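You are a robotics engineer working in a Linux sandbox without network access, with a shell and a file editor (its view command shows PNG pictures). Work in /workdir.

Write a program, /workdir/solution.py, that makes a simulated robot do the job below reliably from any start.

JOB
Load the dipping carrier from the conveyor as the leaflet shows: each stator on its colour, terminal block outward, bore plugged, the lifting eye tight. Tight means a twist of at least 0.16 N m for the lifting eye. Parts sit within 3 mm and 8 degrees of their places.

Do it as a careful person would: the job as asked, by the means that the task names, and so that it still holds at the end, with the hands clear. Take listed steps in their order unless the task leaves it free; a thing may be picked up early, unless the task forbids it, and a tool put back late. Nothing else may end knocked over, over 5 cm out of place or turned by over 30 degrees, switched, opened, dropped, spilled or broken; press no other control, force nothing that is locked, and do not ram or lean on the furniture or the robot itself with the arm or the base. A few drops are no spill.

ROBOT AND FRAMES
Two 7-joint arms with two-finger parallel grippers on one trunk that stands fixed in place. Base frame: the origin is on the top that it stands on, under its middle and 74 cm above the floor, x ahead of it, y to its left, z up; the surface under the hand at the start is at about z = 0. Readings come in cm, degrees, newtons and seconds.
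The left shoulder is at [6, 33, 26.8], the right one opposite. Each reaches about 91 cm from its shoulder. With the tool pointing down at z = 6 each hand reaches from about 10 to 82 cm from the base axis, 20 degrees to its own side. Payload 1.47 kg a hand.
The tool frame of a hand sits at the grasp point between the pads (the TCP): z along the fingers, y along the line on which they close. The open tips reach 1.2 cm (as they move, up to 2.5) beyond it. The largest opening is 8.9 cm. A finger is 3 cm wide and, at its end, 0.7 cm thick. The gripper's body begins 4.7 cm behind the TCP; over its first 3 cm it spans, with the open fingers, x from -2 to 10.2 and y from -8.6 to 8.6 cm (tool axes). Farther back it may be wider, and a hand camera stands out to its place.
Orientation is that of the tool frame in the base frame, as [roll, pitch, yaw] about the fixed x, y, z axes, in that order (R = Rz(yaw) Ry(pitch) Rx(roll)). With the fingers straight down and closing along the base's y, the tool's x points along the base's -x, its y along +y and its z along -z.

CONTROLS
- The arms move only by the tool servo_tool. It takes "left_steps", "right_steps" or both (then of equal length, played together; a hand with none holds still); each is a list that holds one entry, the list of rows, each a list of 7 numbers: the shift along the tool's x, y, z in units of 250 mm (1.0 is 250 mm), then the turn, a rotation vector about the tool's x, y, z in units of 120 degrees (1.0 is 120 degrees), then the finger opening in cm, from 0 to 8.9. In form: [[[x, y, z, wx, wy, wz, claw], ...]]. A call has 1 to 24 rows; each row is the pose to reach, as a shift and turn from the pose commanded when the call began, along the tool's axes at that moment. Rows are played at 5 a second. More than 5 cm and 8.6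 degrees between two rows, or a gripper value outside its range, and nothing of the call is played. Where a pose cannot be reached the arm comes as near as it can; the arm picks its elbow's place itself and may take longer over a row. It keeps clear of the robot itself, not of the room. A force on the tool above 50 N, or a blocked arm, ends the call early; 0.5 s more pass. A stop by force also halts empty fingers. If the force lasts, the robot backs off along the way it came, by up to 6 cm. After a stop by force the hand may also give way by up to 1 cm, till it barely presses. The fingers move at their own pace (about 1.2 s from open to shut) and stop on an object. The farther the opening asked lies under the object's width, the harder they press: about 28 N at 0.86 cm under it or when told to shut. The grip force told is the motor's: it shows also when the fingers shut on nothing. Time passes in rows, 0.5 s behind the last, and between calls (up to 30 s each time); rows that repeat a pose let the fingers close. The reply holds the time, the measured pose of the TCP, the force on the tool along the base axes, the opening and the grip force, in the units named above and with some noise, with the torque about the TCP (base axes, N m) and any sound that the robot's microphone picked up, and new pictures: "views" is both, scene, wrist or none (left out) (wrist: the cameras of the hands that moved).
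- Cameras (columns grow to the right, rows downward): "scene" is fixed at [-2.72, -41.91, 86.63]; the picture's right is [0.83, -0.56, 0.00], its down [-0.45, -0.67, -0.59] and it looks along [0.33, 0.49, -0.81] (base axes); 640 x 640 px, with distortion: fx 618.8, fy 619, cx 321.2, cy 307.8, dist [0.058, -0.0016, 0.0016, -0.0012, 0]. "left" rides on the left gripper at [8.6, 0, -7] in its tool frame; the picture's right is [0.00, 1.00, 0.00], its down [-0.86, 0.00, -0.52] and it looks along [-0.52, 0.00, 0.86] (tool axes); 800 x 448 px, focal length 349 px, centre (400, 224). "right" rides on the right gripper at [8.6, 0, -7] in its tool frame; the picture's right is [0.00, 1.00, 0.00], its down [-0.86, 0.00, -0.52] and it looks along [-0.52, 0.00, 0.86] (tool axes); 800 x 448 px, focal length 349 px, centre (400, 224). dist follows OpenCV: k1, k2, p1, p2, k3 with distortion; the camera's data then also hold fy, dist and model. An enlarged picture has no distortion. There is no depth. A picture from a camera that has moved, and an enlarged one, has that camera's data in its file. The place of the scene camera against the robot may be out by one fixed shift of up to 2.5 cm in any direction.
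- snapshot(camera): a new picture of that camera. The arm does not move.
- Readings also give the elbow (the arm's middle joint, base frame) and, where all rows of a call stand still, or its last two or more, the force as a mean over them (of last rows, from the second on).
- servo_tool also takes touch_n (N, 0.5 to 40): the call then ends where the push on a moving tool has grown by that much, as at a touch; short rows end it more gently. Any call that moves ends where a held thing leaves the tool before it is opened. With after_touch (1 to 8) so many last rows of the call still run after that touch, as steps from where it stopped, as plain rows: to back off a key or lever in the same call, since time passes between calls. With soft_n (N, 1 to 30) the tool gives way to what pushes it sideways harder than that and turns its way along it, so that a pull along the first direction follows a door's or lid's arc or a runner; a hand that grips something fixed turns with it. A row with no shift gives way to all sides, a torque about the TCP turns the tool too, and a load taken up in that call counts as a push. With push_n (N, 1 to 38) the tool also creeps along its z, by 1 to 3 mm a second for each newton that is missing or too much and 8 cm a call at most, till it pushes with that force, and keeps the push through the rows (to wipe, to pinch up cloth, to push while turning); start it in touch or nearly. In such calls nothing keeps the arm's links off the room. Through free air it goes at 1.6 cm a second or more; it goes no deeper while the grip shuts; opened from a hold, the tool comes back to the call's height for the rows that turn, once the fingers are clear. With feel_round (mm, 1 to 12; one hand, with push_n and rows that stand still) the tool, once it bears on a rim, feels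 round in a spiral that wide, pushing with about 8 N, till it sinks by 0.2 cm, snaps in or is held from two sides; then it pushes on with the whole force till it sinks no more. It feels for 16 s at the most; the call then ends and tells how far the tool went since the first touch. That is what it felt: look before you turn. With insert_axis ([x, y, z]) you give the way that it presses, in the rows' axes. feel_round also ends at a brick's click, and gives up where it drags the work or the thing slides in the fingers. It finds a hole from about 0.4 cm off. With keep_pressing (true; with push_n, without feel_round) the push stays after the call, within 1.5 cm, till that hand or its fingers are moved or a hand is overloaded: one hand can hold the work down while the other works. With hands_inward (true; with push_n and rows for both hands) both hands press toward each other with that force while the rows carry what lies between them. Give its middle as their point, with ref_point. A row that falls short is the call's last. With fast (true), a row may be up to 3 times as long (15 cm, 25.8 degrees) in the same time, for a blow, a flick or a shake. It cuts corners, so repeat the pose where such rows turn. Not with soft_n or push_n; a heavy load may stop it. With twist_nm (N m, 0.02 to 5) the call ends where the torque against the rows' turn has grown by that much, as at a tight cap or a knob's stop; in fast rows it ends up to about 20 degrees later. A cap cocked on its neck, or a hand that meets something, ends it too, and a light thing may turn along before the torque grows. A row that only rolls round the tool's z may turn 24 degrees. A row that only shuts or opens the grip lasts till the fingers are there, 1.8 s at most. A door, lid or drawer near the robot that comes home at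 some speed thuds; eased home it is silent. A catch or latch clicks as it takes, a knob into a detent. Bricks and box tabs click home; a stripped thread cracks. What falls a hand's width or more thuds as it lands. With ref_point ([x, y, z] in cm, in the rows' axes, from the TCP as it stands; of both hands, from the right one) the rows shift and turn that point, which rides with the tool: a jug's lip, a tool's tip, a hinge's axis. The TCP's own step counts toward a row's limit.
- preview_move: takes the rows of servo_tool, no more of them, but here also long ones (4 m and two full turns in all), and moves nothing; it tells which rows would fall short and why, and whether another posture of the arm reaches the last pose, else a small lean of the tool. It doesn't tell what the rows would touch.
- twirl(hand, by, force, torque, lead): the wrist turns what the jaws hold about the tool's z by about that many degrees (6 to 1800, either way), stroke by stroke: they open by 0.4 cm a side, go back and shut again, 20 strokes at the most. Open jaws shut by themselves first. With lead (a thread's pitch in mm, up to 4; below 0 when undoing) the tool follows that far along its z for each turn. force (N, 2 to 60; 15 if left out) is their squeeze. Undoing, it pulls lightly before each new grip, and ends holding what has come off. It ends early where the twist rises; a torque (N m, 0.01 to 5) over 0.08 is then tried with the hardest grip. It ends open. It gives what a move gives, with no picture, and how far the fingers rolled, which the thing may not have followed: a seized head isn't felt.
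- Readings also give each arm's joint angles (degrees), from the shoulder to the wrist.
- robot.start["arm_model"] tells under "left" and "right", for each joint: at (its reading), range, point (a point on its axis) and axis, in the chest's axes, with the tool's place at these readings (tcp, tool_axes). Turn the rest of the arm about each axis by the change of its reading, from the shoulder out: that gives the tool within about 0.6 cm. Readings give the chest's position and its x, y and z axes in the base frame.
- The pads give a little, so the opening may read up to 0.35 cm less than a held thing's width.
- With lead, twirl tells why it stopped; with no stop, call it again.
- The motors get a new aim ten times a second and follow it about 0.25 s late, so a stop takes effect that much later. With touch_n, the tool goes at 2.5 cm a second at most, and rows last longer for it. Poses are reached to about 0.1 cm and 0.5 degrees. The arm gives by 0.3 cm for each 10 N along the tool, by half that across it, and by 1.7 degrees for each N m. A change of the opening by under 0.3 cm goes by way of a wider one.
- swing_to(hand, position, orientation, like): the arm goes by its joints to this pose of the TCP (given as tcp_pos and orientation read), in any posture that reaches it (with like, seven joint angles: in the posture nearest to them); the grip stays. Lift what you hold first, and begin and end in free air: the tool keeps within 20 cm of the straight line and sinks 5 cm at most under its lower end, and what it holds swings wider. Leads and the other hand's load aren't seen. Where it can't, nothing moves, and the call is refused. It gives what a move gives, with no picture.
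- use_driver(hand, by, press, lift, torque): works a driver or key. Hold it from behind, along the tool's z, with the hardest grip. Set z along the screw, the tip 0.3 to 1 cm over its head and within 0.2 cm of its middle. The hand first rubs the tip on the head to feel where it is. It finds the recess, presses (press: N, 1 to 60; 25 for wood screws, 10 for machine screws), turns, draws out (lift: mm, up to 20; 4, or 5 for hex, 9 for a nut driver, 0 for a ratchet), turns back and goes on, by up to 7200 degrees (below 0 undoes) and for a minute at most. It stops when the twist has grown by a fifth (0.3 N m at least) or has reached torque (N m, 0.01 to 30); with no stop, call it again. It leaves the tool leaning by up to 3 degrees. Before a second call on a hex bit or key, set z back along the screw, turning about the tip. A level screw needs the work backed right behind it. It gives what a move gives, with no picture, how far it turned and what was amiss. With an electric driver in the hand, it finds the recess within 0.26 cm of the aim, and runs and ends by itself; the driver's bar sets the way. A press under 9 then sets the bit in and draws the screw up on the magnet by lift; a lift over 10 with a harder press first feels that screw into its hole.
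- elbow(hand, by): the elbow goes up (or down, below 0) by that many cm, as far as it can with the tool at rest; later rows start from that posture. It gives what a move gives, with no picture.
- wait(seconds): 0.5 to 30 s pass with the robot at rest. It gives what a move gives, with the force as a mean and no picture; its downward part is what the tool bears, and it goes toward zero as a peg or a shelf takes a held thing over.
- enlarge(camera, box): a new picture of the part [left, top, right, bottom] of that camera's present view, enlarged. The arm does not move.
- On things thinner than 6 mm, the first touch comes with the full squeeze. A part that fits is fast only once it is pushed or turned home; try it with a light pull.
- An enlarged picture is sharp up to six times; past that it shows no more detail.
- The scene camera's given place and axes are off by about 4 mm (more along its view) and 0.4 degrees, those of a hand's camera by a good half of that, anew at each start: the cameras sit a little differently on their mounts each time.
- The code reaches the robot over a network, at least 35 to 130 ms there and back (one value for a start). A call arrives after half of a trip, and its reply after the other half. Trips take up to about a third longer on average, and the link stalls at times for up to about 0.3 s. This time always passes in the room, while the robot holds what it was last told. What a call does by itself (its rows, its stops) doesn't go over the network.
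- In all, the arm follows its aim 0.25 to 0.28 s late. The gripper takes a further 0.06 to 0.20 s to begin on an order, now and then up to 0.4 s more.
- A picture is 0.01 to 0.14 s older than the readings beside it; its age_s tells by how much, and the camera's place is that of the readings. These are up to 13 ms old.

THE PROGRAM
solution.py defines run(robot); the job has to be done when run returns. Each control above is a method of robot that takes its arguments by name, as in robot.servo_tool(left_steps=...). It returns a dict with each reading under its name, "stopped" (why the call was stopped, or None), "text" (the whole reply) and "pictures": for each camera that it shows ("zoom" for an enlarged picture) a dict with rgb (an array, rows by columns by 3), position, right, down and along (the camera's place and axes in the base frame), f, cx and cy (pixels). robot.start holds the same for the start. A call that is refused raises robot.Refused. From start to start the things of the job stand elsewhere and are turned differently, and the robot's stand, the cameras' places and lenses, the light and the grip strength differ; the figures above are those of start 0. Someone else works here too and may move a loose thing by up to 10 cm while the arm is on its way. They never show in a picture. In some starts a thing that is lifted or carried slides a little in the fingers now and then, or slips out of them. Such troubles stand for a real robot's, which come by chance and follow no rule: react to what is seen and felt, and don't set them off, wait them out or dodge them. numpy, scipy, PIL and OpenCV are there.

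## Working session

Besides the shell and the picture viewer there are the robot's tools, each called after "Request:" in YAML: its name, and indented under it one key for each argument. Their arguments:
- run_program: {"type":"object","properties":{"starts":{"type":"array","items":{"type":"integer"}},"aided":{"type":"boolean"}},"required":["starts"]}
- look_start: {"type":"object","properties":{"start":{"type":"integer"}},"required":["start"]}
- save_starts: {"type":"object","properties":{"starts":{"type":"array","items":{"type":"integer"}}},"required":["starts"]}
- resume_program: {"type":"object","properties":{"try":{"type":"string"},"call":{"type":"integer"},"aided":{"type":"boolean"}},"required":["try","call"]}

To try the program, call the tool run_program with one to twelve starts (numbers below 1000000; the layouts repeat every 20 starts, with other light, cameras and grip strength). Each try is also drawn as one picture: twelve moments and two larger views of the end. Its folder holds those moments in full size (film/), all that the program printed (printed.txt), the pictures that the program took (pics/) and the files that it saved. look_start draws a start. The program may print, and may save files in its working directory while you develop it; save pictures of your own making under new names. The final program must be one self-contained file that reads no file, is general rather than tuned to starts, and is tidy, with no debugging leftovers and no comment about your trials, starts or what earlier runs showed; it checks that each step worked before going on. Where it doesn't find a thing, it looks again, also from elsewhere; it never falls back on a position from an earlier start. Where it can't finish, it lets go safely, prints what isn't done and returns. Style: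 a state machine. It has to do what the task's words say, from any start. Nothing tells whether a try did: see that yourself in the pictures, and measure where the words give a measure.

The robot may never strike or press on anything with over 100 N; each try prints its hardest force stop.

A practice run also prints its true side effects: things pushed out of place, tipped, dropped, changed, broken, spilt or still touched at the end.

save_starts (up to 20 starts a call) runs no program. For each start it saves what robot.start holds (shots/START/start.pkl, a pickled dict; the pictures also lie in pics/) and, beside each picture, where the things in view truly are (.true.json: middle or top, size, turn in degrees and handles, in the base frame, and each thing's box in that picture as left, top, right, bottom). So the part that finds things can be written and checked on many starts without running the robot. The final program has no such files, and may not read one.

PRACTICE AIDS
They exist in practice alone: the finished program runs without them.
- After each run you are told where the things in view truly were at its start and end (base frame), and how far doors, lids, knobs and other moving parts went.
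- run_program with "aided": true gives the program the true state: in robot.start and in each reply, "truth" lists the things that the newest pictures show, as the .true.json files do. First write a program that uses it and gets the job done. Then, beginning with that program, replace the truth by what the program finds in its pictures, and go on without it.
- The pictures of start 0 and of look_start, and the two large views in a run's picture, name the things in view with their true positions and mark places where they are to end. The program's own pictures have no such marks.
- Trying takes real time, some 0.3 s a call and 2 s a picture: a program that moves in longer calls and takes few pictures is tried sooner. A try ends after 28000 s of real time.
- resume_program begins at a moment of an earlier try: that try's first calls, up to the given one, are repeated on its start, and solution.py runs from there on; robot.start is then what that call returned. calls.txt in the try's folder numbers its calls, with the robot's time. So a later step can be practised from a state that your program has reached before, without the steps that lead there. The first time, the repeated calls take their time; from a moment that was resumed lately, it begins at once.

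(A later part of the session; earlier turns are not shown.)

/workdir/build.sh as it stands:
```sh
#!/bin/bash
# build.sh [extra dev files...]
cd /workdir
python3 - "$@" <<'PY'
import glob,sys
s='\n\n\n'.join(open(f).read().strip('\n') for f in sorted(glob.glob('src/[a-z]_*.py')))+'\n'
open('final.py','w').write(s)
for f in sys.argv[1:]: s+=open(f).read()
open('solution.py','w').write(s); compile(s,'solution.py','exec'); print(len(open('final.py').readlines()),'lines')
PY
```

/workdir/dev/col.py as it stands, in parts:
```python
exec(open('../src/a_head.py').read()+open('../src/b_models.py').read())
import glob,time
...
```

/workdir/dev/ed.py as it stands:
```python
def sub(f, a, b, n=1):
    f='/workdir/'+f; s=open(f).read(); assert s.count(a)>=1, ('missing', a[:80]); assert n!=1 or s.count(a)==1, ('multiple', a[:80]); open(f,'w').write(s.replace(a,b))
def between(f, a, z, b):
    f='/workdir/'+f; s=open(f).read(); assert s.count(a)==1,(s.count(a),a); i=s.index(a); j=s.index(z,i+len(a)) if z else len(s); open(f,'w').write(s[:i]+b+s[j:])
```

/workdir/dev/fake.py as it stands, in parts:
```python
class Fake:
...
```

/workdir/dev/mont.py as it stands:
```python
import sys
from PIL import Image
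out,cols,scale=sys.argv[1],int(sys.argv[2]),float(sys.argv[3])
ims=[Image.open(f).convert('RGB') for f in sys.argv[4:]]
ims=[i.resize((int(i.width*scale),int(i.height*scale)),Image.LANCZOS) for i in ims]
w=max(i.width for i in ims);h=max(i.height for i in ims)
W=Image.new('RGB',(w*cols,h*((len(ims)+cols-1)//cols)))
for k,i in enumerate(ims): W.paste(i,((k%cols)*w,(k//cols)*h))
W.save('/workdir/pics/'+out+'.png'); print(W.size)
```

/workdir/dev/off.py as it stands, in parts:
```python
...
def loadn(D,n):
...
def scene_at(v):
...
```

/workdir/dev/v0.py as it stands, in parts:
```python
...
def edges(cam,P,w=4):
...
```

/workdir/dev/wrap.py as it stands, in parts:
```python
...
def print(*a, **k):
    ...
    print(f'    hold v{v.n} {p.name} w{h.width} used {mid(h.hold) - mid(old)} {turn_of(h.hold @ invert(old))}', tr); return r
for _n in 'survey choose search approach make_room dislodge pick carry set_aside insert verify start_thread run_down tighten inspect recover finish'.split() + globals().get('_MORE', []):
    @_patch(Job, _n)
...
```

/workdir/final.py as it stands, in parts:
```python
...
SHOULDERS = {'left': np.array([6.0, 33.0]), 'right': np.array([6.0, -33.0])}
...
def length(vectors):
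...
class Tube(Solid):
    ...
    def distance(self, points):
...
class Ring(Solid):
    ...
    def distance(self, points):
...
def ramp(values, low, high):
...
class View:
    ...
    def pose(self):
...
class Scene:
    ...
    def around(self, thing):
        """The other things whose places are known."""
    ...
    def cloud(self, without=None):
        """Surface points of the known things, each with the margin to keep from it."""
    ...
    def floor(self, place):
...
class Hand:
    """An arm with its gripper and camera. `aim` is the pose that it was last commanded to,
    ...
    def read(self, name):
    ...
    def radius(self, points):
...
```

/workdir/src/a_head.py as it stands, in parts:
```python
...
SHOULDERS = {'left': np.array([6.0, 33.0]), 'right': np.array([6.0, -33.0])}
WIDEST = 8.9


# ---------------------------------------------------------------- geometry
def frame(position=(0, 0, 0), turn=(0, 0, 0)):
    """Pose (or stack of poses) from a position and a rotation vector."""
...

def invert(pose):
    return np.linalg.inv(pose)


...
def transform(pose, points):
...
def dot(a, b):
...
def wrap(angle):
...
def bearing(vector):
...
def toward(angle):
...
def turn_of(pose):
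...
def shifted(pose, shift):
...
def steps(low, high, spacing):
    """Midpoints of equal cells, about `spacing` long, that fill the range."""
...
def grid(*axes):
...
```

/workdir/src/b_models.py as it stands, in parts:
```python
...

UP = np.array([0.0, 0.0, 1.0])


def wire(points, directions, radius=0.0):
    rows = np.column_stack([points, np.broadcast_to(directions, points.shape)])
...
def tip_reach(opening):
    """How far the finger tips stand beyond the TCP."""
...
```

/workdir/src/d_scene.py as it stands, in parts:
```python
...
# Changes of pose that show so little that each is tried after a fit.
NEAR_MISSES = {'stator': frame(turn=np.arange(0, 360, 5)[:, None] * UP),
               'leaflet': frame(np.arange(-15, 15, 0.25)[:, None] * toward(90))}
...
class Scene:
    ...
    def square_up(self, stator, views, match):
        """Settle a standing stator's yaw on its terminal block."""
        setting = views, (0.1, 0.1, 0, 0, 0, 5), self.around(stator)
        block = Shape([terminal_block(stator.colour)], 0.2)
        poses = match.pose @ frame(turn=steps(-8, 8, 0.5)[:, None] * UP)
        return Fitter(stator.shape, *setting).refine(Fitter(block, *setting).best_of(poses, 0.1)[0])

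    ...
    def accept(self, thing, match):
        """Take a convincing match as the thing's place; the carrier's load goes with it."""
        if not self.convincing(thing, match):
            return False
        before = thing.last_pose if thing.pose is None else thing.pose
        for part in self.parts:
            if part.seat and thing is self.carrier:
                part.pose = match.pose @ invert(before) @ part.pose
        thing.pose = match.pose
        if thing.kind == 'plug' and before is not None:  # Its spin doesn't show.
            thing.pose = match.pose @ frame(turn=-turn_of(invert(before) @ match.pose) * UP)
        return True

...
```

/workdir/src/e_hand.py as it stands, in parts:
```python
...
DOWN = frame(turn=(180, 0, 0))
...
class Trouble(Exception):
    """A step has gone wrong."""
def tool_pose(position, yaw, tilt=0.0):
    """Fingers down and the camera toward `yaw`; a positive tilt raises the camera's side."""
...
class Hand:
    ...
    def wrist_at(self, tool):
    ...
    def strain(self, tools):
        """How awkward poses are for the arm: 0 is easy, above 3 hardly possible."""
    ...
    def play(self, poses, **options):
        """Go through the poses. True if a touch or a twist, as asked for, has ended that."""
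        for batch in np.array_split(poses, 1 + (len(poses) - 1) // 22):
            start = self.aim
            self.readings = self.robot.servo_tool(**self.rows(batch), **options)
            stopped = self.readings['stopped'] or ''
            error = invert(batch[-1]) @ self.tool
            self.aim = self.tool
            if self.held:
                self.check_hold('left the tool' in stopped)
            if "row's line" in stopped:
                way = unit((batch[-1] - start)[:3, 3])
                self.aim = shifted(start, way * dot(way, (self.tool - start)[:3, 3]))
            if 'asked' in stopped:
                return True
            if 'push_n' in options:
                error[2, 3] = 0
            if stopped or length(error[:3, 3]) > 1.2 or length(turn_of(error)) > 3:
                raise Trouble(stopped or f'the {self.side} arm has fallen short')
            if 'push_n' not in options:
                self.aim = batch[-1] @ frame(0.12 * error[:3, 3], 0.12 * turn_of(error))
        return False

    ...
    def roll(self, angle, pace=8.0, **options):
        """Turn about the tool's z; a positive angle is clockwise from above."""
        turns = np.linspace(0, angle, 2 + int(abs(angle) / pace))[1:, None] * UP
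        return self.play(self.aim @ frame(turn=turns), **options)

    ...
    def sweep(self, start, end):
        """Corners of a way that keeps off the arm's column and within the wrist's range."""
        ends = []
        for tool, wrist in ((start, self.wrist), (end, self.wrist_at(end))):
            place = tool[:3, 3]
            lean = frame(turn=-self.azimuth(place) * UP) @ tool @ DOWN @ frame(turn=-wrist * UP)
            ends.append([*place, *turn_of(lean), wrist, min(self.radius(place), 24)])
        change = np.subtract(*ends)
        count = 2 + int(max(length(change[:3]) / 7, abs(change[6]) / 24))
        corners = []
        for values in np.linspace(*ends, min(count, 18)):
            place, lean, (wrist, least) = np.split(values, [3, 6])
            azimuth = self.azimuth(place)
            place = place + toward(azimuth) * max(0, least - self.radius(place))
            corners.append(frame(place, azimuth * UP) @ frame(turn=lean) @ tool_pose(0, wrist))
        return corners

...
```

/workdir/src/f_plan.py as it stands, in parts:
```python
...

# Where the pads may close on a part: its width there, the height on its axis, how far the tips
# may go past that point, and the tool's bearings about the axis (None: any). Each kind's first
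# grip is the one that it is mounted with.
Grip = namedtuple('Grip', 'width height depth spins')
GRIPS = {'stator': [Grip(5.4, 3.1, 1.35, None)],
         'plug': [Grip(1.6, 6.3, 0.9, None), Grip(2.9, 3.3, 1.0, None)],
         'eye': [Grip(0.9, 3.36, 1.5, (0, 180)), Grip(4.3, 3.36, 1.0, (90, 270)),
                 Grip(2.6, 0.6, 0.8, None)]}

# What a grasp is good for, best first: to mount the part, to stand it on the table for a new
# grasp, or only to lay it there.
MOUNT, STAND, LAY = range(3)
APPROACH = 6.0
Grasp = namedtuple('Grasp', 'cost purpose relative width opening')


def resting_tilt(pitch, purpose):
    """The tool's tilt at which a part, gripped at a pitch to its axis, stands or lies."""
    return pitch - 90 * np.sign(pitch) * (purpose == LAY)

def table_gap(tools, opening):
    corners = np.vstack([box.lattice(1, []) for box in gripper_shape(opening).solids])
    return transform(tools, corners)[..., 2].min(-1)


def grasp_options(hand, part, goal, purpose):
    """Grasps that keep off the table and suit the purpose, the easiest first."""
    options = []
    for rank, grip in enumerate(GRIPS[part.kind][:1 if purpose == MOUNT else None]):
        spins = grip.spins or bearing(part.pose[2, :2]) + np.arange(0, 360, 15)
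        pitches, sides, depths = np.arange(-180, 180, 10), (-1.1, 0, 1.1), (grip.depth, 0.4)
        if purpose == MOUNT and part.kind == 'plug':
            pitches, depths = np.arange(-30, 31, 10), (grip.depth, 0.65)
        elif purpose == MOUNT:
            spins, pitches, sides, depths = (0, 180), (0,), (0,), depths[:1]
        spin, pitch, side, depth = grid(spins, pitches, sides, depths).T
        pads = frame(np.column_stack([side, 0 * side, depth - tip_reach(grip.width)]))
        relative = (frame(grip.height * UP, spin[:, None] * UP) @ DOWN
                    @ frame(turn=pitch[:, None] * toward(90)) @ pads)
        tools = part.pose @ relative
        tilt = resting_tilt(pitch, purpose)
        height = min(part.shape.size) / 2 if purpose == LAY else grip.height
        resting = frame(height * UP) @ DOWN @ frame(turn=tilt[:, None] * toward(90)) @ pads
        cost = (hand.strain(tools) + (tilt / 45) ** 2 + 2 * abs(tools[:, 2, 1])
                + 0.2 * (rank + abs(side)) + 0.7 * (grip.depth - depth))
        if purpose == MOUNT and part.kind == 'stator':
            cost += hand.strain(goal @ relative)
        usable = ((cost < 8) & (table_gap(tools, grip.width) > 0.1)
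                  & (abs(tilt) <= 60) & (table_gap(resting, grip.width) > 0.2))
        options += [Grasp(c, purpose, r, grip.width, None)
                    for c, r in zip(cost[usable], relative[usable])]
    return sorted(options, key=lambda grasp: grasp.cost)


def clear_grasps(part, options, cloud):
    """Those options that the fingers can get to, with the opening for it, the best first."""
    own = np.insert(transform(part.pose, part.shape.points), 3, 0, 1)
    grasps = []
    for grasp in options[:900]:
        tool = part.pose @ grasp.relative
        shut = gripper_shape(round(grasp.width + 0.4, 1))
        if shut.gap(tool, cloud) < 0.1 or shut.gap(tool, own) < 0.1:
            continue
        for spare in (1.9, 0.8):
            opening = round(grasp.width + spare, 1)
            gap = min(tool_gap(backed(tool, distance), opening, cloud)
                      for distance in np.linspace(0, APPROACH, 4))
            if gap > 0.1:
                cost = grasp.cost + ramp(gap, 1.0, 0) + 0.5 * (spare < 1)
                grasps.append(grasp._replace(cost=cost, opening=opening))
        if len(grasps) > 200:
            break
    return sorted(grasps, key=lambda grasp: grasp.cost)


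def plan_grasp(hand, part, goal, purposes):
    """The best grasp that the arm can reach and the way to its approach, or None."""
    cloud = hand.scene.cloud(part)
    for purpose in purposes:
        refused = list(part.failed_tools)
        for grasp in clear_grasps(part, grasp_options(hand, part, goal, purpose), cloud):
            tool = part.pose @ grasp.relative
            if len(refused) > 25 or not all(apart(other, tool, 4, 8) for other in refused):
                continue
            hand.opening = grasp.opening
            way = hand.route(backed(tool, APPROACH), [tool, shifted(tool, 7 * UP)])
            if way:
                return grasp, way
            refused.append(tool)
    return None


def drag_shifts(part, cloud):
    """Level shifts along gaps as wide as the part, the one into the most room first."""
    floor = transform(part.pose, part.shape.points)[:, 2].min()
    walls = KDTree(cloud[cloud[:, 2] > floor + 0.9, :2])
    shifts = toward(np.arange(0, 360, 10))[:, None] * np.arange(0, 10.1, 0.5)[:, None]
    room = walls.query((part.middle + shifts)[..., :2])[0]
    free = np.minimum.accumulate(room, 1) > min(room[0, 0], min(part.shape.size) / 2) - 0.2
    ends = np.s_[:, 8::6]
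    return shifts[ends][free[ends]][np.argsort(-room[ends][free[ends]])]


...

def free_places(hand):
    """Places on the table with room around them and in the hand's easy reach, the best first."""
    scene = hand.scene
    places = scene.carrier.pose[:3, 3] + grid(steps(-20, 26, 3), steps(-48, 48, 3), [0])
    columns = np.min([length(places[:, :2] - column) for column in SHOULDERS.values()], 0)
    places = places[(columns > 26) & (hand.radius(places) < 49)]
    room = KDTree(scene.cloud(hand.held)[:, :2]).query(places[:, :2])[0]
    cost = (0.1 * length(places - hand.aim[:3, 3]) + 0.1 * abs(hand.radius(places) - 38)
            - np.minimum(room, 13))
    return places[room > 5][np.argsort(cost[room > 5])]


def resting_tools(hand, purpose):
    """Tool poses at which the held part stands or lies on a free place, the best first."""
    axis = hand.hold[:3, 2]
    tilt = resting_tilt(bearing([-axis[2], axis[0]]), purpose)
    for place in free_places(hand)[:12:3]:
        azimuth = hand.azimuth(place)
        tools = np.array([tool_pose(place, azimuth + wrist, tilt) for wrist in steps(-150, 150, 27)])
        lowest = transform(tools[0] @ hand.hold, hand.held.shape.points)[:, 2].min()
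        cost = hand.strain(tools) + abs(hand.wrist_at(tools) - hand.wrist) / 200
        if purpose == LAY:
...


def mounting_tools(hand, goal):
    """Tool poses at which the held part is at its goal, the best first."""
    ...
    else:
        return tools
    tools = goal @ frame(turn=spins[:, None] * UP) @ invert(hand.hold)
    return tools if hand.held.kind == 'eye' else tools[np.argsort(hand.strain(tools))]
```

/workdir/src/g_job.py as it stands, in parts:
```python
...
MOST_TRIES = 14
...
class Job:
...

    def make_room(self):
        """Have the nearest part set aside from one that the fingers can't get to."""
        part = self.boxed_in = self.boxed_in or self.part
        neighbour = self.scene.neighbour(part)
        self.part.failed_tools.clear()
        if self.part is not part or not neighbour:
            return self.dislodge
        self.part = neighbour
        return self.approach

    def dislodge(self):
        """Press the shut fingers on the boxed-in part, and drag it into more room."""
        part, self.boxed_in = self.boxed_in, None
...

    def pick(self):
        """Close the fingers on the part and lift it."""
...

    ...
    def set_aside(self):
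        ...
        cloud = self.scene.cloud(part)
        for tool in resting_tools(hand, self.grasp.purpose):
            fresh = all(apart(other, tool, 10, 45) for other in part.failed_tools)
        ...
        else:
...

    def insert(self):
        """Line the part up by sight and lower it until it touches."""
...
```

```bash
cd /workdir && python3 - <<'E'
import sys; sys.path.insert(0,'dev')
from ed import *
f='src/f_plan.py'; g='src/g_job.py'; e='src/e_hand.py'
between(f,"# Where the pads may close on a part","def table_gap",'''# Where the pads may close on a part: its width there, the height on its axis, how far the tips
# may go past that point, the tool's bearings about the axis (None: any), and whether they close
# on its two ends. Each kind's first grip is the one that it is mounted with.
Grip = namedtuple('Grip', 'width height depth spins endways', defaults=(None, False))
GRIPS = {'stator': [Grip(5.4, 3.1, 1.35), Grip(4.9, 2.5, 1.0, range(-100, 101, 10), True),
                    Grip(6.0, 3.05, 1.0, range(160, 201, 10), True)],
         'plug': [Grip(1.6, 6.3, 0.9), Grip(2.9, 3.3, 1.0), Grip(7.15, 3.57, 0.9, None, True)],
         'eye': [Grip(0.9, 3.36, 1.5, (0, 180)), Grip(4.3, 3.36, 1.0, (90, 270)),
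                 Grip(2.6, 0.6, 0.8)]}

# What a grasp is good for, best first: to mount the part, to stand it on the table for a new
# grasp, or only to lay it there. `tilt` is the tool's when the part stands or lies.
MOUNT, STAND, LAY = range(3)
APPROACH = 6.0
Grasp = namedtuple('Grasp', 'cost purpose relative tilt width opening')


''')
between(f,"def grasp_options(","def clear_grasps",'''def grasp_grid(part, grip, purpose):
    """The spins, pitches, rolls, side offsets and depths at which a grip is tried."""
    spins = grip.spins or bearing(part.pose[2, :2]) + np.arange(0, 360, 15)
    pitches, rolls = ((90,), (-90, 90)) if grip.endways else (range(-180, 180, 10), (0,))
    sides, depths = (-1.1, 0, 1.1), (grip.depth, 0.4)
    if purpose == MOUNT and part.kind == 'plug':
        pitches, depths = range(-30, 31, 10), (grip.depth, 0.65)
    elif purpose == MOUNT:
        spins, pitches, sides, depths = (0, 180), (0,), (0,), depths[:1]
    elif purpose == STAND and part.kind == 'stator':  # It is too heavy for the pads' edges.
        sides, depths = (0,), depths[:1]
    return grid(spins, pitches, rolls, sides, depths).T


def grasp_options(hand, part, goal, purpose):
    """Grasps that keep off the table and suit the purpose, the easiest first."""
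    options = []
    for rank, grip in enumerate(GRIPS[part.kind][:1 if purpose == MOUNT else None]):
        spin, pitch, roll, side, depth = grasp_grid(part, grip, purpose)
        pads = frame(np.column_stack([side, 0 * side, depth - tip_reach(grip.width)]))
        relative = (frame(grip.height * UP, spin[:, None] * UP) @ DOWN
                    @ frame(turn=pitch[:, None] * toward(90)) @ spun(roll) @ pads)
        tools = part.pose @ relative
        tilt = pitch - 90 * np.sign(pitch) * (purpose == LAY)
        height = min(part.shape.size) / 2 if purpose == LAY else grip.height
        resting = frame(height * UP) @ DOWN @ frame(turn=tilt[:, None] * toward(90)) @ pads
        weakness = 0.2 * abs(side) + 0.7 * (grip.depth - depth)
        cost = (hand.strain(tools) + (tilt / 45) ** 2 + 2 * abs(tools[:, 2, 1]) + 0.2 * rank
                + weakness * (5 if part.kind == 'stator' else 1))
        if purpose == MOUNT and part.kind == 'stator':
            cost += hand.strain(goal @ relative)
        usable = ((cost < 8) & (table_gap(tools, grip.width) > 0.1)
                  & (abs(tilt) <= 60) & (table_gap(resting, grip.width) > 0.2))
        options += [Grasp(cost[k], purpose, relative[k], tilt[k], grip.width, None)
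                    for k in np.flatnonzero(usable)]
    return sorted(options, key=lambda grasp: grasp.cost)


''')
sub(f,"opening = round(grasp.width + spare, 1)","opening = min(grasp.width + spare, WIDEST)")
between(f,"def drag_shifts(","def free_places","")
between(f,"def resting_tools(","def mounting_tools",'''def resting_tools(hand, grasp):
    """Tool poses at which the held part stands or lies on a free place, the best first."""
    for place in free_places(hand)[:12:3]:
        azimuth = hand.azimuth(place)
        tools = np.array([tool_pose(place, azimuth + wrist, grasp.tilt)
                          for wrist in steps(-150, 150, 27)])
        lowest = transform(tools[0] @ hand.hold, hand.held.shape.points)[:, 2].min()
        cost = hand.strain(tools) + abs(hand.wrist_at(tools) - hand.wrist) / 200
        if grasp.purpose == LAY:
            cost += 2 * dot((tools @ hand.hold)[:, :3, 2], toward(azimuth))
        yield from shifted(tools, -lowest * UP)[np.argsort(cost)]


''')
sub(f,"tools = goal @ frame(turn=spins[:, None] * UP) @ invert(hand.hold)","tools = goal @ spun(spins) @ invert(hand.hold)")
sub('src/a_head.py','''def invert(pose):''','''def spun(angles):
    """A turn about z, or a stack of them."""
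    return frame(turn=np.multiply.outer(angles, UP))


def invert(pose):''')
sub('src/a_head.py',"WIDEST = 8.9\n","WIDEST = 8.9\nUP = np.array([0.0, 0.0, 1.0])\n")
sub('src/b_models.py',"UP = np.array([0.0, 0.0, 1.0])\n\n\n","")
d='src/d_scene.py'
sub(d,"frame(turn=np.arange(0, 360, 5)[:, None] * UP)","spun(np.arange(0, 360, 5))")
sub(d,"frame(turn=steps(-8, 8, 0.5)[:, None] * UP)","spun(steps(-8, 8, 0.5))")
sub(d,"frame(turn=-turn_of(invert(before) @ match.pose) * UP)","spun(-turn_of(invert(before) @ match.pose)[2])")
sub(e,"""        turns = np.linspace(0, angle, 2 + int(abs(angle) / pace))[1:, None] * UP
        return self.play(self.aim @ frame(turn=turns), **options)""","""        angles = np.linspace(0, angle, 2 + int(abs(angle) / pace))[1:]
        return self.play(self.aim @ spun(angles), **options)""")
sub(e,"frame(turn=-self.azimuth(place) * UP) @ tool @ DOWN @ frame(turn=-wrist * UP)","spun(-self.azimuth(place)) @ tool @ DOWN @ spun(-wrist)")
sub(e,"""            if 'push_n' in options:
                error[2, 3] = 0
""","")
sub(g,"resting_tools(hand, self.grasp.purpose)","resting_tools(hand, self.grasp)")
between(g,"    def make_room(self):","    def pick(self):",'''    def make_room(self):
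        """Have the nearest part set aside from one that the fingers can't get to."""
        part = self.part
        part.failed_tools.clear()
        neighbour = self.scene.neighbour(part)
        if not neighbour or self.boxed_in not in (None, part):
            part.doubted = True
            raise Trouble(f'no hand can get at the {part.name}')
        self.part, self.boxed_in = neighbour, part
        return self.approach

''')
sub('dev/wrap.py',"make_room dislodge","make_room")
E
cat dev/mkres.py; cd dev && python3 mkres.py 019_start3 65; cd ..; ./build.sh dev/x_res.py dev/wrap.py
```

```text
# mkres.py RUN VIEW : writes dev/x_res.py, which restores the scene of that view for a resumed try
from off import *
D,n=sys.argv[1],int(sys.argv[2]); v=loadn(D,n); sc=scene_at(v); cams={}
for k in range(1,n+1):
    p=pickle.load(open(f'{v.D}/v{k:03d}.pkl','rb')); cams[p['side']]=(p['bias'].tolist(),p['mount'].tolist())
for side,k in (('right',1),('left',7)):
    c=loadn(D,k).camera; cams[side]=(c.bias.tolist(),c.mount.tolist())
L=lambda T: None if T is None else T.tolist()
open('/workdir/dev/x_res.py','w').write(f'''

def _setup(job):
    sc = job.scene
    for t, T in zip(sc.loose + [sc.conveyor], {[L(t.pose) for t in sc.loose+[sc.conveyor]]}): t.pose = None if T is None else np.array(T)
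    for h in job.hands:
        h.camera.bias, h.camera.mount = map(np.array, {cams}[h.side]); h.camera.calibrated = True
        if h.side == {v.p['side']!r}: job.hand = h
    job.survey = job.choose
''')
snaps=[l.split()[0] for l in open(v.D+'/calls.txt') if 'snapshot' in l]; print('call',snaps[n-1])
call 308
1719 lines
```

```bash
cd /workdir && sed -i 's/^def _setup(job):/def _setup(job, _prev=globals().get("_setup")):\n    if _prev: _prev(job)/; s/job.robot.start\[.pictures.\]\[.left.\]\[.rgb.\].sum()/1e3 * abs(sum(job.robot.start["left_tcp_pos"]))/' dev/x_move.py && ./build.sh dev/x_res.py dev/x_move.py dev/wrap.py
```

```text
1719 lines
```

Request:
resume_program:
  try: "019_start3"
  call: 308
  aided: true

```text
start 3: the program ran to its end; ended at 1573 s after 558 calls; force stops 0; side effects: none; picture: runs/020_start3/film.png
truly, at the start (base frame, cm): blue-banded stator middle [30.0, 16.5, 9.4], turned 90.0 degrees; red-banded stator middle [30.0, 25.4, 9.4], turned -90.0 degrees; green-banded stator middle [30.0, 34.2, 9.4], turned 0.0 degrees; yellow-banded stator middle [30.0, 43.1, 9.4], turned -180.0 degrees; masking plug middle [27.0, -25.2, 3.6], turned -162.0 degrees; masking plug middle [37.2, -22.2, 3.6], turned 39.0 degrees; masking plug middle [47.9, -37.0, 3.6], turned 116.0 degrees; lifting eye middle [27.8, -49.0, 2.8], turned 112.0 degrees; leaflet middle [53.5, -5.2, 13.3], turned -90.0 degrees; small pallet middle [30.0, 16.5, 6.8], turned -90.0 degrees; dipping carrier middle [28.0, -5.0, 5.0], turned -90.0 degrees; small pallet middle [30.0, 25.4, 6.8], turned -90.0 degrees; small pallet middle [30.0, 34.2, 6.8], turned -90.0 degrees
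truly, at the end (base frame, cm): blue-banded stator middle [50.2, 17.2, 2.7], turned 94.0 degrees; red-banded stator middle [30.0, 25.4, 9.4], turned -90.0 degrees; green-banded stator middle [30.0, 34.2, 9.4], turned 0.0 degrees; yellow-banded stator middle [30.0, 43.1, 9.4], turned -180.0 degrees; masking plug middle [27.0, -25.2, 3.6], turned -162.0 degrees; masking plug middle [37.2, -22.2, 3.6], turned 39.0 degrees; masking plug middle [47.9, -37.0, 3.6], turned 116.0 degrees; masking plug middle [20.0, -38.2, 3.6], turned -32.0 degrees; lifting eye middle [27.8, -49.0, 2.8], turned 112.0 degrees; small pallet middle [30.0, 43.1, 6.8], turned -90.0 degrees; small pallet middle [30.0, 34.2, 6.8], turned -90.0 degrees; small pallet middle [30.0, 25.4, 6.8], turned -90.0 degrees
make_room: no hand can get at the blue stator
make_room: no hand can get at the blue stator
make_room: no hand can get at the blue stator
make_room: no hand can get at the blue stator
make_room: no hand can get at the blue stator
make_room: no hand can get at the blue stator
make_room: no hand can get at the blue stator
make_room: no hand can get at the blue stator
make_room: no hand can get at the blue stator
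make_room: no hand can get at the blue stator
make_room: no hand can get at the blue stator
make_room: no hand can get at the blue stator
make_room: no hand can get at the blue stator
Not done: the blue stator is not on its seat; the red stator is not on its seat; the green stator is not on its seat; the yellow stator is not on its seat; the blue bore is not plugged; the red bore is not plugged; the green bore is not plugged; the yellow bore is not plugged; the lifting eye is not tight.
```

```bash
cd /workdir; head -24 runs/020_start3/log.txt | cut -c1-170; cat dev/fake.py; python3 dev/mont.py m 2 1 runs/020_start3/v001.png runs/020_start3/v006.png
```

```text
[0 t0 cpu1] APPROACH blue stator blue
      elbow [ 23.   1.  20. 147. -25.  17.  45.]
    view 1 left [38.36  2.97  9.17] yaw -21 lean 18 J [ 23   1  20 147 -25  17  45]
    ok blue stator (42.39,4.56,2.94) yaw 166.7 tilt 91.0 c0.66 e0.62 s1.0 | err [-0.05 -0.    0.18] yaw 159.0 tilt 90
[4 t586 cpu2] PICK blue stator blue
    grasp left purpose 2 cost 1.94 width 6.0 open 7.9 pitch 36 lean 17 wrist 20 mid [ 1.1   0.03 -0.99] roll -0.02
[8 t593 cpu2] SET_ASIDE blue stator blue
      stop: stopped in row 6 (left hand): touch [49.38, 29.47, 5.58] [1.0, -0.1, -2.1]
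    view 2 left [48.35 26.44 18.4 ] yaw -121 lean 8 J [  18   -7   -6  133  -10   52 -103]
    view 3 left [51.7  28.02 18.46] yaw -6 lean 8 J [ 14   7  -8 115   1  66  -1]
    view 4 left [48.72 30.41 18.55] yaw 109 lean 8 J [ 10  -7  -9 132   8  52 104]
    NO blue stator (48.91,25.08,9.75) yaw -145.7 tilt 167.0 c0.03 e0.07 s3.0 | err [-0.82  8.4   4.05] yaw 94.0 tilt 90
    LOSE blue stator (52.50,28.45,4.47) yaw -86.9 tilt 90.1 | err [-0.77 11.05  1.76] yaw 94.0 tilt 90
[23 t618 cpu5] SEARCH blue stator blue
    LOSE blue stator None 
    view 5 left [47.01 35.74 26.54] yaw 109 lean 8 J [  6 -14 -12 126   5  66 100]
    view 6 left [57.26 27.37 26.42] yaw -6 lean 8 J [ 15  15 -10  91   2  82  -2]
    view 7 left [45.31 21.54 26.56] yaw -121 lean 8 J [ 22 -14  -2 126  -9  67 -97]
    ok blue stator (53.26,17.45,2.69) yaw 93.7 tilt 90.7 c0.65 e0.47 s2.4 | err [-0.   -0.06 -0.04] yaw 94.0 tilt 90
    view 8 left [47.95 14.87 22.38] yaw -135 lean 2 J [  25   -3   -1  121   -2   61 -110]
    view 9 left [53.24 16.04 22.25] yaw -20 lean 2 J [ 22   8  -2 108   0  66  -1]
    view 10 left [49.87 19.55 16.76] yaw 95 lean 8 J [ 18   0  -4 128  10  50 103]
    ok blue stator (53.22,17.38,2.66) yaw 93.9 tilt 88.3 c0.69 e0.61 s1.3 | err [-0.05 -0.02  0.05] yaw 94.0 tilt 90
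[42 t656 cpu18] APPROACH blue stator blue
class Fake:
    Refused=KeyError
    def __init__(s):
        s.start={}
        for h,y in (('left',54),('right',-54)): s.start.update({h+'_tcp_pos':[26,y,33],h+'_orientation':[180,0,np.sign(y)*45],h+'_grip_width':8.9,h+'_joint angles':[0]*7})
    def preview_move(s,**k): return {'text':''}
(1600, 448)
```

View /workdir/pics/m.png

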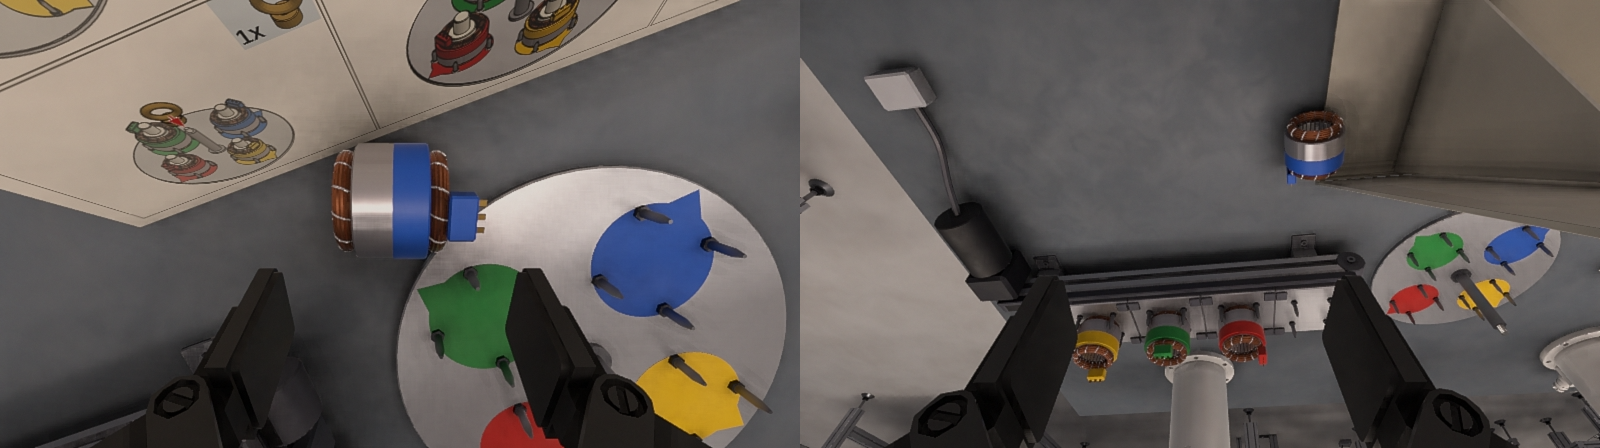

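```bash
cd /workdir && python3 - <<'E'
import sys; sys.path.insert(0,'dev')
from ed import *
f='src/f_plan.py'
between(f,"def free_places(","def mounting_tools",'''def free_places(hand, walls):
    """Places on the table with room around them and in the hand's easy reach, the best first."""
    places = hand.scene.carrier.pose[:3, 3] + grid(steps(-20, 26, 3), steps(-48, 48, 3), [0])
    columns = np.min([length(places[:, :2] - column) for column in SHOULDERS.values()], 0)
    places = places[(columns > 26) & (hand.radius(places) < 49)]
    room = walls.query(places[:, :2])[0]
    cost = (0.1 * length(places - hand.aim[:3, 3]) + 0.1 * abs(hand.radius(places) - 38)
            - np.minimum(room, 13))
    return places[room > 5][np.argsort(cost[room > 5])]


def resting_tools(hand, grasp):
    """Tool poses at which the held part stands or lies on a free place, the best first.
    A part is laid with its top toward the arm and with room to roll."""
    walls = KDTree(hand.scene.cloud(hand.held)[:, :2])
    for place in free_places(hand, walls)[:12:3]:
        azimuth = hand.azimuth(place)
        tools = np.array([tool_pose(place, azimuth + wrist, grasp.tilt)
                          for wrist in steps(-150, 150, 20)])
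        poses = tools @ hand.hold
        lowest = transform(poses[0], hand.held.shape.points)[:, 2].min()
        cost = hand.strain(tools) + abs(hand.wrist_at(tools) - hand.wrist) / 200
        if grasp.purpose == LAY:
            tracks = place + np.multiply.outer(steps(-14, 14, 4), np.cross(poses[:, :3, 2], UP))
            room = walls.query(tracks[..., :2])[0].min(0)
            cost += dot(poses[:, :3, 2], toward(azimuth)) + 8 * ramp(room, 10, 0)
        yield from shifted(tools, -lowest * UP)[np.argsort(cost)]


''')
E
cat > dev/t12.py <<'E'
exec(open('/workdir/dev/off.py').read()); exec(open('/workdir/dev/fake.py').read())
kind=sys.argv[1]; R=np.random.default_rng(3); res=Counter()
for D,n in (('018_start26',13),('018_start13',13),('018_start17',13)) if kind=='stator' else (('018_start26',34),('018_start13',34),('018_start17',38)):
    sc=scene_at(loadn(D,n)); hands=[Hand(Fake(),s,sc) for s in ('left','right')]; C=sc.carrier.pose[:3,3]
    p=sc.stators['blue'] if kind=='stator' else max(sc.plugs,key=lambda q:length(q.middle-C))
    r=2.71 if kind=='stator' else 1.45
    k=0
    while k<20:
        c=C+((R.normal(0,8),R.uniform(-5,50),0) if kind=='stator' else (R.normal(0,9),R.uniform(-30,10),0)); a=R.uniform(0,360)
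        def at(c): return frame(c+(r+sc.floor(c))*UP,a*UP)@frame(turn=(0,90,0))@spun(sp)@frame(-p.shape.middle)
        sp=R.normal(0,40)
        def ok(T): P=transform(T,p.shape.points); return min(o.distance(P).min() for o in sc.around(p))>-0.02
        if not ok(at(c)): continue
        for _ in range(R.integers(0,40)):
            d=c+.3*toward(a+90)
            if sc.floor(d)>sc.floor(c) or not ok(at(d)): break
            c=d
        k+=1; p.pose=at(c); t=time.time()
        pl=[plan_grasp(h,p,np.eye(4),(STAND,LAY)) for h in sorted(hands,key=lambda h:h.radius(c))]
        o=[q and (q[0].purpose,round(q[0].cost,1),q[0].width) for q in pl]; res[tuple(q and q[0] for q in o)]+=1
        if not o[0] or o[0][0]!=1:
            nb=min(sc.around(p),key=lambda o:o.distance(p.middle)); print(D[4:],(c-C)[:2].round(),round(a),nb.name,o,f'{time.time()-t:.0f}s')
print(res)
E
timeout 570 python3 dev/t12.py stator > /tmp/a.txt 2>&1 & timeout 570 python3 dev/t12.py plug 2>&1 | sed 's/np.float64//g'; wait; sed 's/np.float64//g' /tmp/a.txt
```

```text
start26 [  8. -21.] 113 plug [(2, (0.6), 7.15), (2, (1.0), 1.6)] 3s
start26 [17.  1.] 11 leaflet [None, None] 2s
start26 [-14.  -4.] 246 carrier [(2, (0.6), 1.6), (2, (0.6), 1.6)] 4s
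start26 [-8.  2.] 316 carrier [None, None] 7s
start26 [-2. -8.] 53 carrier [None, None] 6s
start26 [-20.   5.] 61 trunk [(2, (2.7), 1.6), (2, (2.7), 1.6)] 2s
start26 [ -7. -13.] 31 carrier [(2, (0.7), 2.9), (2, (0.8), 7.15)] 4s
start26 [-15.   4.] 347 carrier [(2, (1.1), 2.9), (2, (0.9), 2.9)] 4s
start26 [14. -7.] 241 leaflet [(2, (1.1), 1.6), (2, (1.4), 1.6)] 2s
start26 [ 23. -19.] 173 leaflet [(2, (1.5), 7.15), (2, (5.2), 7.15)] 2s
start26 [11.  0.] 293 carrier [(2, (1.0), 2.9), (2, (0.8), 2.9)] 6s
start26 [ -6. -16.] 81 carrier [(2, (0.8), 2.9), (2, (0.6), 2.9)] 4s
start13 [-11.  -6.] 317 carrier [(2, (2.7), 2.9), (2, (2.2), 2.9)] 3s
start13 [ -5. -33.] 150 trunk [(2, (1.2), 7.15), (2, (0.8), 7.15)] 3s
start13 [-3. -9.] 58 carrier [(2, (2.2), 7.15), (2, (2.0), 7.15)] 6s
start13 [ 9. -3.] 117 carrier [(2, (1.7), 7.15), (2, (1.5), 7.15)] 7s
start13 [21. 10.] 85 leaflet [None, None] 1s
start13 [10.  2.] 23 carrier [(2, (0.7), 1.6), (2, (0.6), 1.6)] 9s
start13 [15. -3.] 280 leaflet [None, None] 2s
start13 [-16.  -8.] 83 trunk [None, None] 1s
start13 [-15. -20.] 119 trunk [(2, (0.9), 7.15), (2, (0.6), 7.15)] 3s
start17 [  3. -20.] 346 lifting eye [(2, (0.7), 7.15), (2, (0.7), 7.15)] 3s
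start17 [ 13. -17.] 43 leaflet [(2, (1.2), 2.9), (2, (0.9), 2.9)] 2s
start17 [ -1. -15.] 96 carrier [(2, (0.7), 2.9), (2, (0.6), 2.9)] 5s
start17 [-13.   6.] 79 carrier [(2, (1.1), 1.6), (2, (0.7), 1.6)] 5s
start17 [ 18. -10.] 162 leaflet [None, None] 1s
start17 [  9. -20.] 1 lifting eye [(2, (0.6), 1.6), (2, (0.7), 7.15)] 3s
Counter({(1, 1): 31, (2, 2): 20, (None, None): 7, (1, 2): 2})
start26 [10. 10.] 113 carrier [(2, (0.7), 5.4), (2, (0.8), 5.4)] 3s
start26 [-11.  31.] 204 trunk [(2, (1.3), 5.4), (2, (1.5), 4.9)] 4s
start26 [-0.  9.] 177 carrier [(2, (1.1), 4.9), (2, (1.3), 4.9)] 6s
start26 [-5. -2.] 245 carrier [(2, (1.1), 5.4), (2, (1.1), 5.4)] 4s
start26 [-15.  27.] 45 trunk [(2, (0.5), 4.9), (2, (0.7), 4.9)] 3s
start26 [12. 22.] 34 leaflet [(2, (1.3), 5.4), (2, (2.4), 5.4)] 3s
start26 [-6. 42.] 295 conveyor [(2, (5.2), 4.9), (2, (7.7), 4.9)] 2s
start26 [-7. 16.] 254 conveyor [(2, (0.3), 4.9), (2, (0.6), 4.9)] 5s
start26 [-9. 46.] 88 conveyor [(2, (1.6), 4.9), (2, (4.4), 5.4)] 4s
start26 [-10.  36.] 173 trunk [(2, (4.0), 5.4), (2, (3.0), 5.4)] 2s
start26 [15. 29.] 232 leaflet [(2, (1.2), 4.9), (2, (3.6), 4.9)] 2s
start26 [-13.  35.] 28 trunk [(2, (6.8), 5.4), (2, (6.8), 5.4)] 2s
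start26 [-4. 10.] 138 carrier [(2, (0.8), 4.9), (2, (0.5), 4.9)] 5s
start26 [-8. 19.] 319 conveyor [(2, (0.8), 4.9), (2, (0.5), 4.9)] 4s
start26 [-8. 27.] 184 conveyor [(2, (1.1), 5.4), (2, (0.5), 5.4)] 5s
start26 [13. 50.] 85 conveyor [(2, (0.2), 4.9), (2, (4.3), 5.4)] 3s
start26 [-8. 23.] 295 conveyor [(2, (0.9), 4.9), (2, (0.4), 4.9)] 4s
start26 [-5.  8.] 67 carrier [(2, (1.0), 5.4), (2, (0.9), 5.4)] 4s
start26 [-5.  2.] 340 carrier [(2, (1.4), 5.4), (2, (1.2), 5.4)] 4s
start13 [-7. 30.] 226 conveyor [None, None] 2s
start13 [-10.  34.] 109 trunk [None, None] 2s
start13 [12. 27.] 244 conveyor [(2, (0.3), 4.9), (2, (3.8), 5.4)] 4s
start13 [ 4. -1.] 20 carrier [(2, (0.5), 4.9), (2, (0.5), 4.9)] 5s
start13 [13. 13.] 162 leaflet [(2, (0.1), 5.4), (2, (0.6), 5.4)] 3s
start13 [-12.  43.] 14 conveyor [(2, (0.4), 4.9), (2, (4.2), 4.9)] 4s
start13 [4. 2.] 181 carrier [(2, (1.2), 4.9), (2, (1.1), 4.9)] 5s
start13 [13. 17.] 20 conveyor [(2, (0.2), 5.4), (2, (0.6), 5.4)] 3s
start13 [10. 21.] 126 conveyor [(2, (1.8), 4.9), (2, (4.7), 4.9)] 2s
start13 [ 2. -4.] 304 carrier [(2, (1.5), 5.4), (2, (1.7), 5.4)] 4s
start13 [-7. 44.] 296 conveyor [(2, (2.2), 4.9), (2, (5.6), 4.9)] 3s
start13 [-8. 30.] 111 trunk [None, None] 2s
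start13 [ 2. 11.] 59 carrier [(2, (2.7), 4.9), (2, (2.4), 5.4)] 4s
start13 [13. 11.] 58 carrier [(2, (0.6), 5.4), (2, (0.3), 5.4)] 3s
start13 [10. 12.] 315 conveyor [(2, (0.0), 5.4), (2, (0.2), 5.4)] 3s
start13 [13. 17.] 192 conveyor [(2, (0.1), 5.4), (2, (0.5), 5.4)] 3s
start17 [-10.  28.] 217 conveyor [(2, (0.5), 5.4), (2, (3.5), 5.4)] 4s
start17 [-11.   7.] 232 carrier [(2, (0.2), 4.9), (2, (0.4), 4.9)] 2s
start17 [-8. 37.] 210 conveyor [(2, (0.7), 5.4), (2, (4.4), 5.4)] 4s
start17 [-20.  32.] 123 trunk [(2, (0.8), 4.9), (2, (4.4), 4.9)] 3s
start17 [7. 0.] 115 carrier [(2, (1.6), 4.9), (2, (1.8), 4.9)] 4s
start17 [-6. 29.] 274 conveyor [(2, (2.1), 4.9), (2, (4.7), 4.9)] 2s
start17 [-14.  18.] 107 trunk [(2, (0.6), 5.4), (2, (0.2), 5.4)] 3s
start17 [-18.  19.] 57 trunk [(2, (0.7), 4.9), (2, (1.2), 4.9)] 2s
start17 [-15.  47.] 37 conveyor [(2, (0.0), 5.4), (2, (4.1), 5.4)] 3s
start17 [-8. 26.] 271 conveyor [(2, (1.8), 5.4), (2, (3.1), 5.4)] 4s
start17 [-18.   9.] 153 carrier [(2, (0.2), 5.4), (2, (0.2), 5.4)] 2s
start17 [11.  8.] 152 carrier [(2, (0.7), 4.9), (2, (0.4), 4.9)] 4s
start17 [6. 7.] 352 carrier [(2, (0.3), 5.4), (2, (0.5), 5.4)] 3s
start17 [-6. 20.] 273 conveyor [(2, (0.3), 4.9), (2, (2.6), 4.9)] 2s
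start17 [-11.  19.] 6 conveyor [(2, (0.7), 4.9), (2, (0.4), 4.9)] 3s
Counter({(2, 2): 47, (1, 1): 8, (None, None): 3, (1, None): 1, (1, 2): 1})
```

```bash
cd /workdir && python3 - <<'E'
import sys; sys.path.insert(0,'dev')
from ed import *
f='src/f_plan.py'; g='src/g_job.py'
sub(f,"""    for purpose in purposes:
        refused =""","""    for purpose in purposes:
        if purpose == LAY:  # The last resort does with less margin.
            cloud[:, 3] *= 0.25
        refused =""")
sub(g,"""            part.doubted = True
            raise Trouble(f'no hand""","""            part.doubted = True
            self.tries[part] += MOST_TRIES // 4
            raise Trouble(f'no hand""")
E
./build.sh dev/x_move.py dev/wrap.py; grep -h "ok leaflet" runs/01[48]*/log.txt | sed 's/.*yaw \(.*\) tilt 0.0.*| /\1 /' | head -16
```

```text
1726 lines
4.2 err [ 0.17  0.03 -0.08] yaw -86.0 tilt 0
-3.8 err [-0.   -0.07 -0.08] yaw -94.0 tilt 0
-4.6 err [ 0.03  0.01 -0.08] yaw -95.0 tilt 0
4.7 err [ 0.07  0.2  -0.08] yaw -85.0 tilt 0
3.6 err [ 0.08  0.01 -0.08] yaw -86.0 tilt 0
-8.1 err [-0.02 -0.02 -0.08] yaw -98.0 tilt 0
-1.1 err [ 0.04 -0.01 -0.08] yaw -91.0 tilt 0
3.5 err [ 0.1   0.07 -0.08] yaw -87.0 tilt 0
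-7.4 err [ 0.03  0.03 -0.08] yaw -97.0 tilt 0
-3.2 err [ 0.12  0.11 -0.08] yaw -93.0 tilt 0
-12.8 err [ 0.09 -0.08 -0.08] yaw -103.0 tilt 0
-3.2 err [ 0.06 -0.01 -0.08] yaw -93.0 tilt 0
-2.7 err [ 0.01  0.04 -0.08] yaw -93.0 tilt 0
1.4 err [ 0.01 -0.04 -0.08] yaw -89.0 tilt 0
-2.2 err [-0.01  0.03 -0.08] yaw -92.0 tilt 0
8.5 err [ 0.06  0.02 -0.08] yaw -82.0 tilt 0
```

Request:
run_program:
  starts: [18,3]
  aided: true

```text
start 18: the program ran to its end; ended at 884 s after 499 calls; force stops 0; side effects: none; picture: runs/021_start18/film.png
truly, at the start (base frame, cm): blue-banded stator middle [35.0, 21.5, 9.4], turned 90.0 degrees; red-banded stator middle [35.0, 30.4, 9.4], turned -90.0 degrees; green-banded stator middle [35.0, 39.2, 9.4], turned 0.0 degrees; yellow-banded stator middle [35.0, 48.1, 9.4], turned -180.0 degrees; masking plug middle [20.5, -32.5, 3.6], turned -123.0 degrees; masking plug middle [41.4, -30.5, 3.6], turned 153.0 degrees; masking plug middle [52.9, -22.3, 3.6], turned -39.0 degrees; masking plug middle [24.7, -26.6, 3.6], turned 156.0 degrees; lifting eye middle [39.0, -22.4, 2.8], turned 1.0 degrees; small pallet middle [35.0, 21.5, 6.8], turned -90.0 degrees; leaflet middle [56.8, 12.3, 13.3], turned -93.0 degrees; small pallet middle [35.0, 30.4, 6.8], turned -90.0 degrees; dipping carrier middle [33.0, 0.0, 5.0], turned -90.0 degrees; small pallet middle [35.0, 39.2, 6.8], turned -90.0 degrees; small pallet middle [35.0, 48.1, 6.8], turned -90.0 degrees
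truly, at the end (base frame, cm): blue-banded stator middle [37.7, -4.8, 3.8], turned -45.0 degrees; red-banded stator middle [28.2, 4.8, 3.8], turned 135.0 degrees; green-banded stator middle [37.8, 4.8, 3.8], turned 45.0 degrees; yellow-banded stator middle [28.2, -4.8, 3.8], turned -135.0 degrees; masking plug middle [37.8, -4.8, 4.3], turned -171.0 degrees; masking plug middle [28.2, -4.8, 4.3], turned -152.0 degrees; masking plug middle [28.2, 4.8, 4.3], turned 81.0 degrees; masking plug middle [37.8, 4.8, 4.3], turned -180.0 degrees; lifting eye middle [33.0, 0.0, 11.6], turned 145.0 degrees; small pallet middle [34.9, 48.0, 6.8], turned -90.0 degrees; small pallet middle [35.0, 39.2, 6.8], turned -90.0 degrees; small pallet middle [35.0, 30.4, 6.8], turned -90.0 degrees; small pallet middle [34.9, 21.6, 6.8], turned -90.0 degrees
insert: the carrier is not where it was
insert: the yellow stator is not where it was
The carrier is loaded.

start 3: the program ran to its end; ended at 945 s after 545 calls; force stops 0; side effects: none; picture: runs/021_start3/film.png
truly, at the start (base frame, cm): blue-banded stator middle [30.0, 16.5, 9.4], turned 90.0 degrees; red-banded stator middle [30.0, 25.4, 9.4], turned -90.0 degrees; green-banded stator middle [30.0, 34.2, 9.4], turned 0.0 degrees; yellow-banded stator middle [30.0, 43.1, 9.4], turned -180.0 degrees; masking plug middle [27.0, -25.2, 3.6], turned -162.0 degrees; masking plug middle [37.2, -22.2, 3.6], turned 39.0 degrees; masking plug middle [47.9, -37.0, 3.6], turned 116.0 degrees; lifting eye middle [27.8, -49.0, 2.8], turned 112.0 degrees; leaflet middle [53.5, -5.2, 13.3], turned -90.0 degrees; small pallet middle [30.0, 16.5, 6.8], turned -90.0 degrees; dipping carrier middle [28.0, -5.0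, 5.0], turned -90.0 degrees; small pallet middle [30.0, 25.4, 6.8], turned -90.0 degrees; small pallet middle [30.0, 34.2, 6.8], turned -90.0 degrees
truly, at the end (base frame, cm): blue-banded stator middle [32.9, -9.9, 3.8], turned -45.0 degrees; red-banded stator middle [23.2, -0.2, 3.8], turned 135.0 degrees; green-banded stator middle [32.9, -0.2, 3.8], turned 46.0 degrees; yellow-banded stator middle [23.2, -9.9, 3.8], turned -135.0 degrees; masking plug middle [32.8, -0.2, 4.3], turned -131.0 degrees; masking plug middle [23.2, -0.2, 4.3], turned 162.0 degrees; masking plug middle [32.9, -9.9, 4.3], turned 76.0 degrees; lifting eye middle [28.0, -5.0, 11.6], turned -70.0 degrees; small pallet middle [29.9, 43.0, 6.8], turned -90.0 degrees; small pallet middle [30.0, 34.2, 6.8], turned -90.0 degrees; small pallet middle [30.0, 25.4, 6.8], turned -90.0 degrees
insert: the carrier is not where it was
The yellow stator has slid in the fingers.
insert: the blue stator is not where it was
The carrier is loaded.
```

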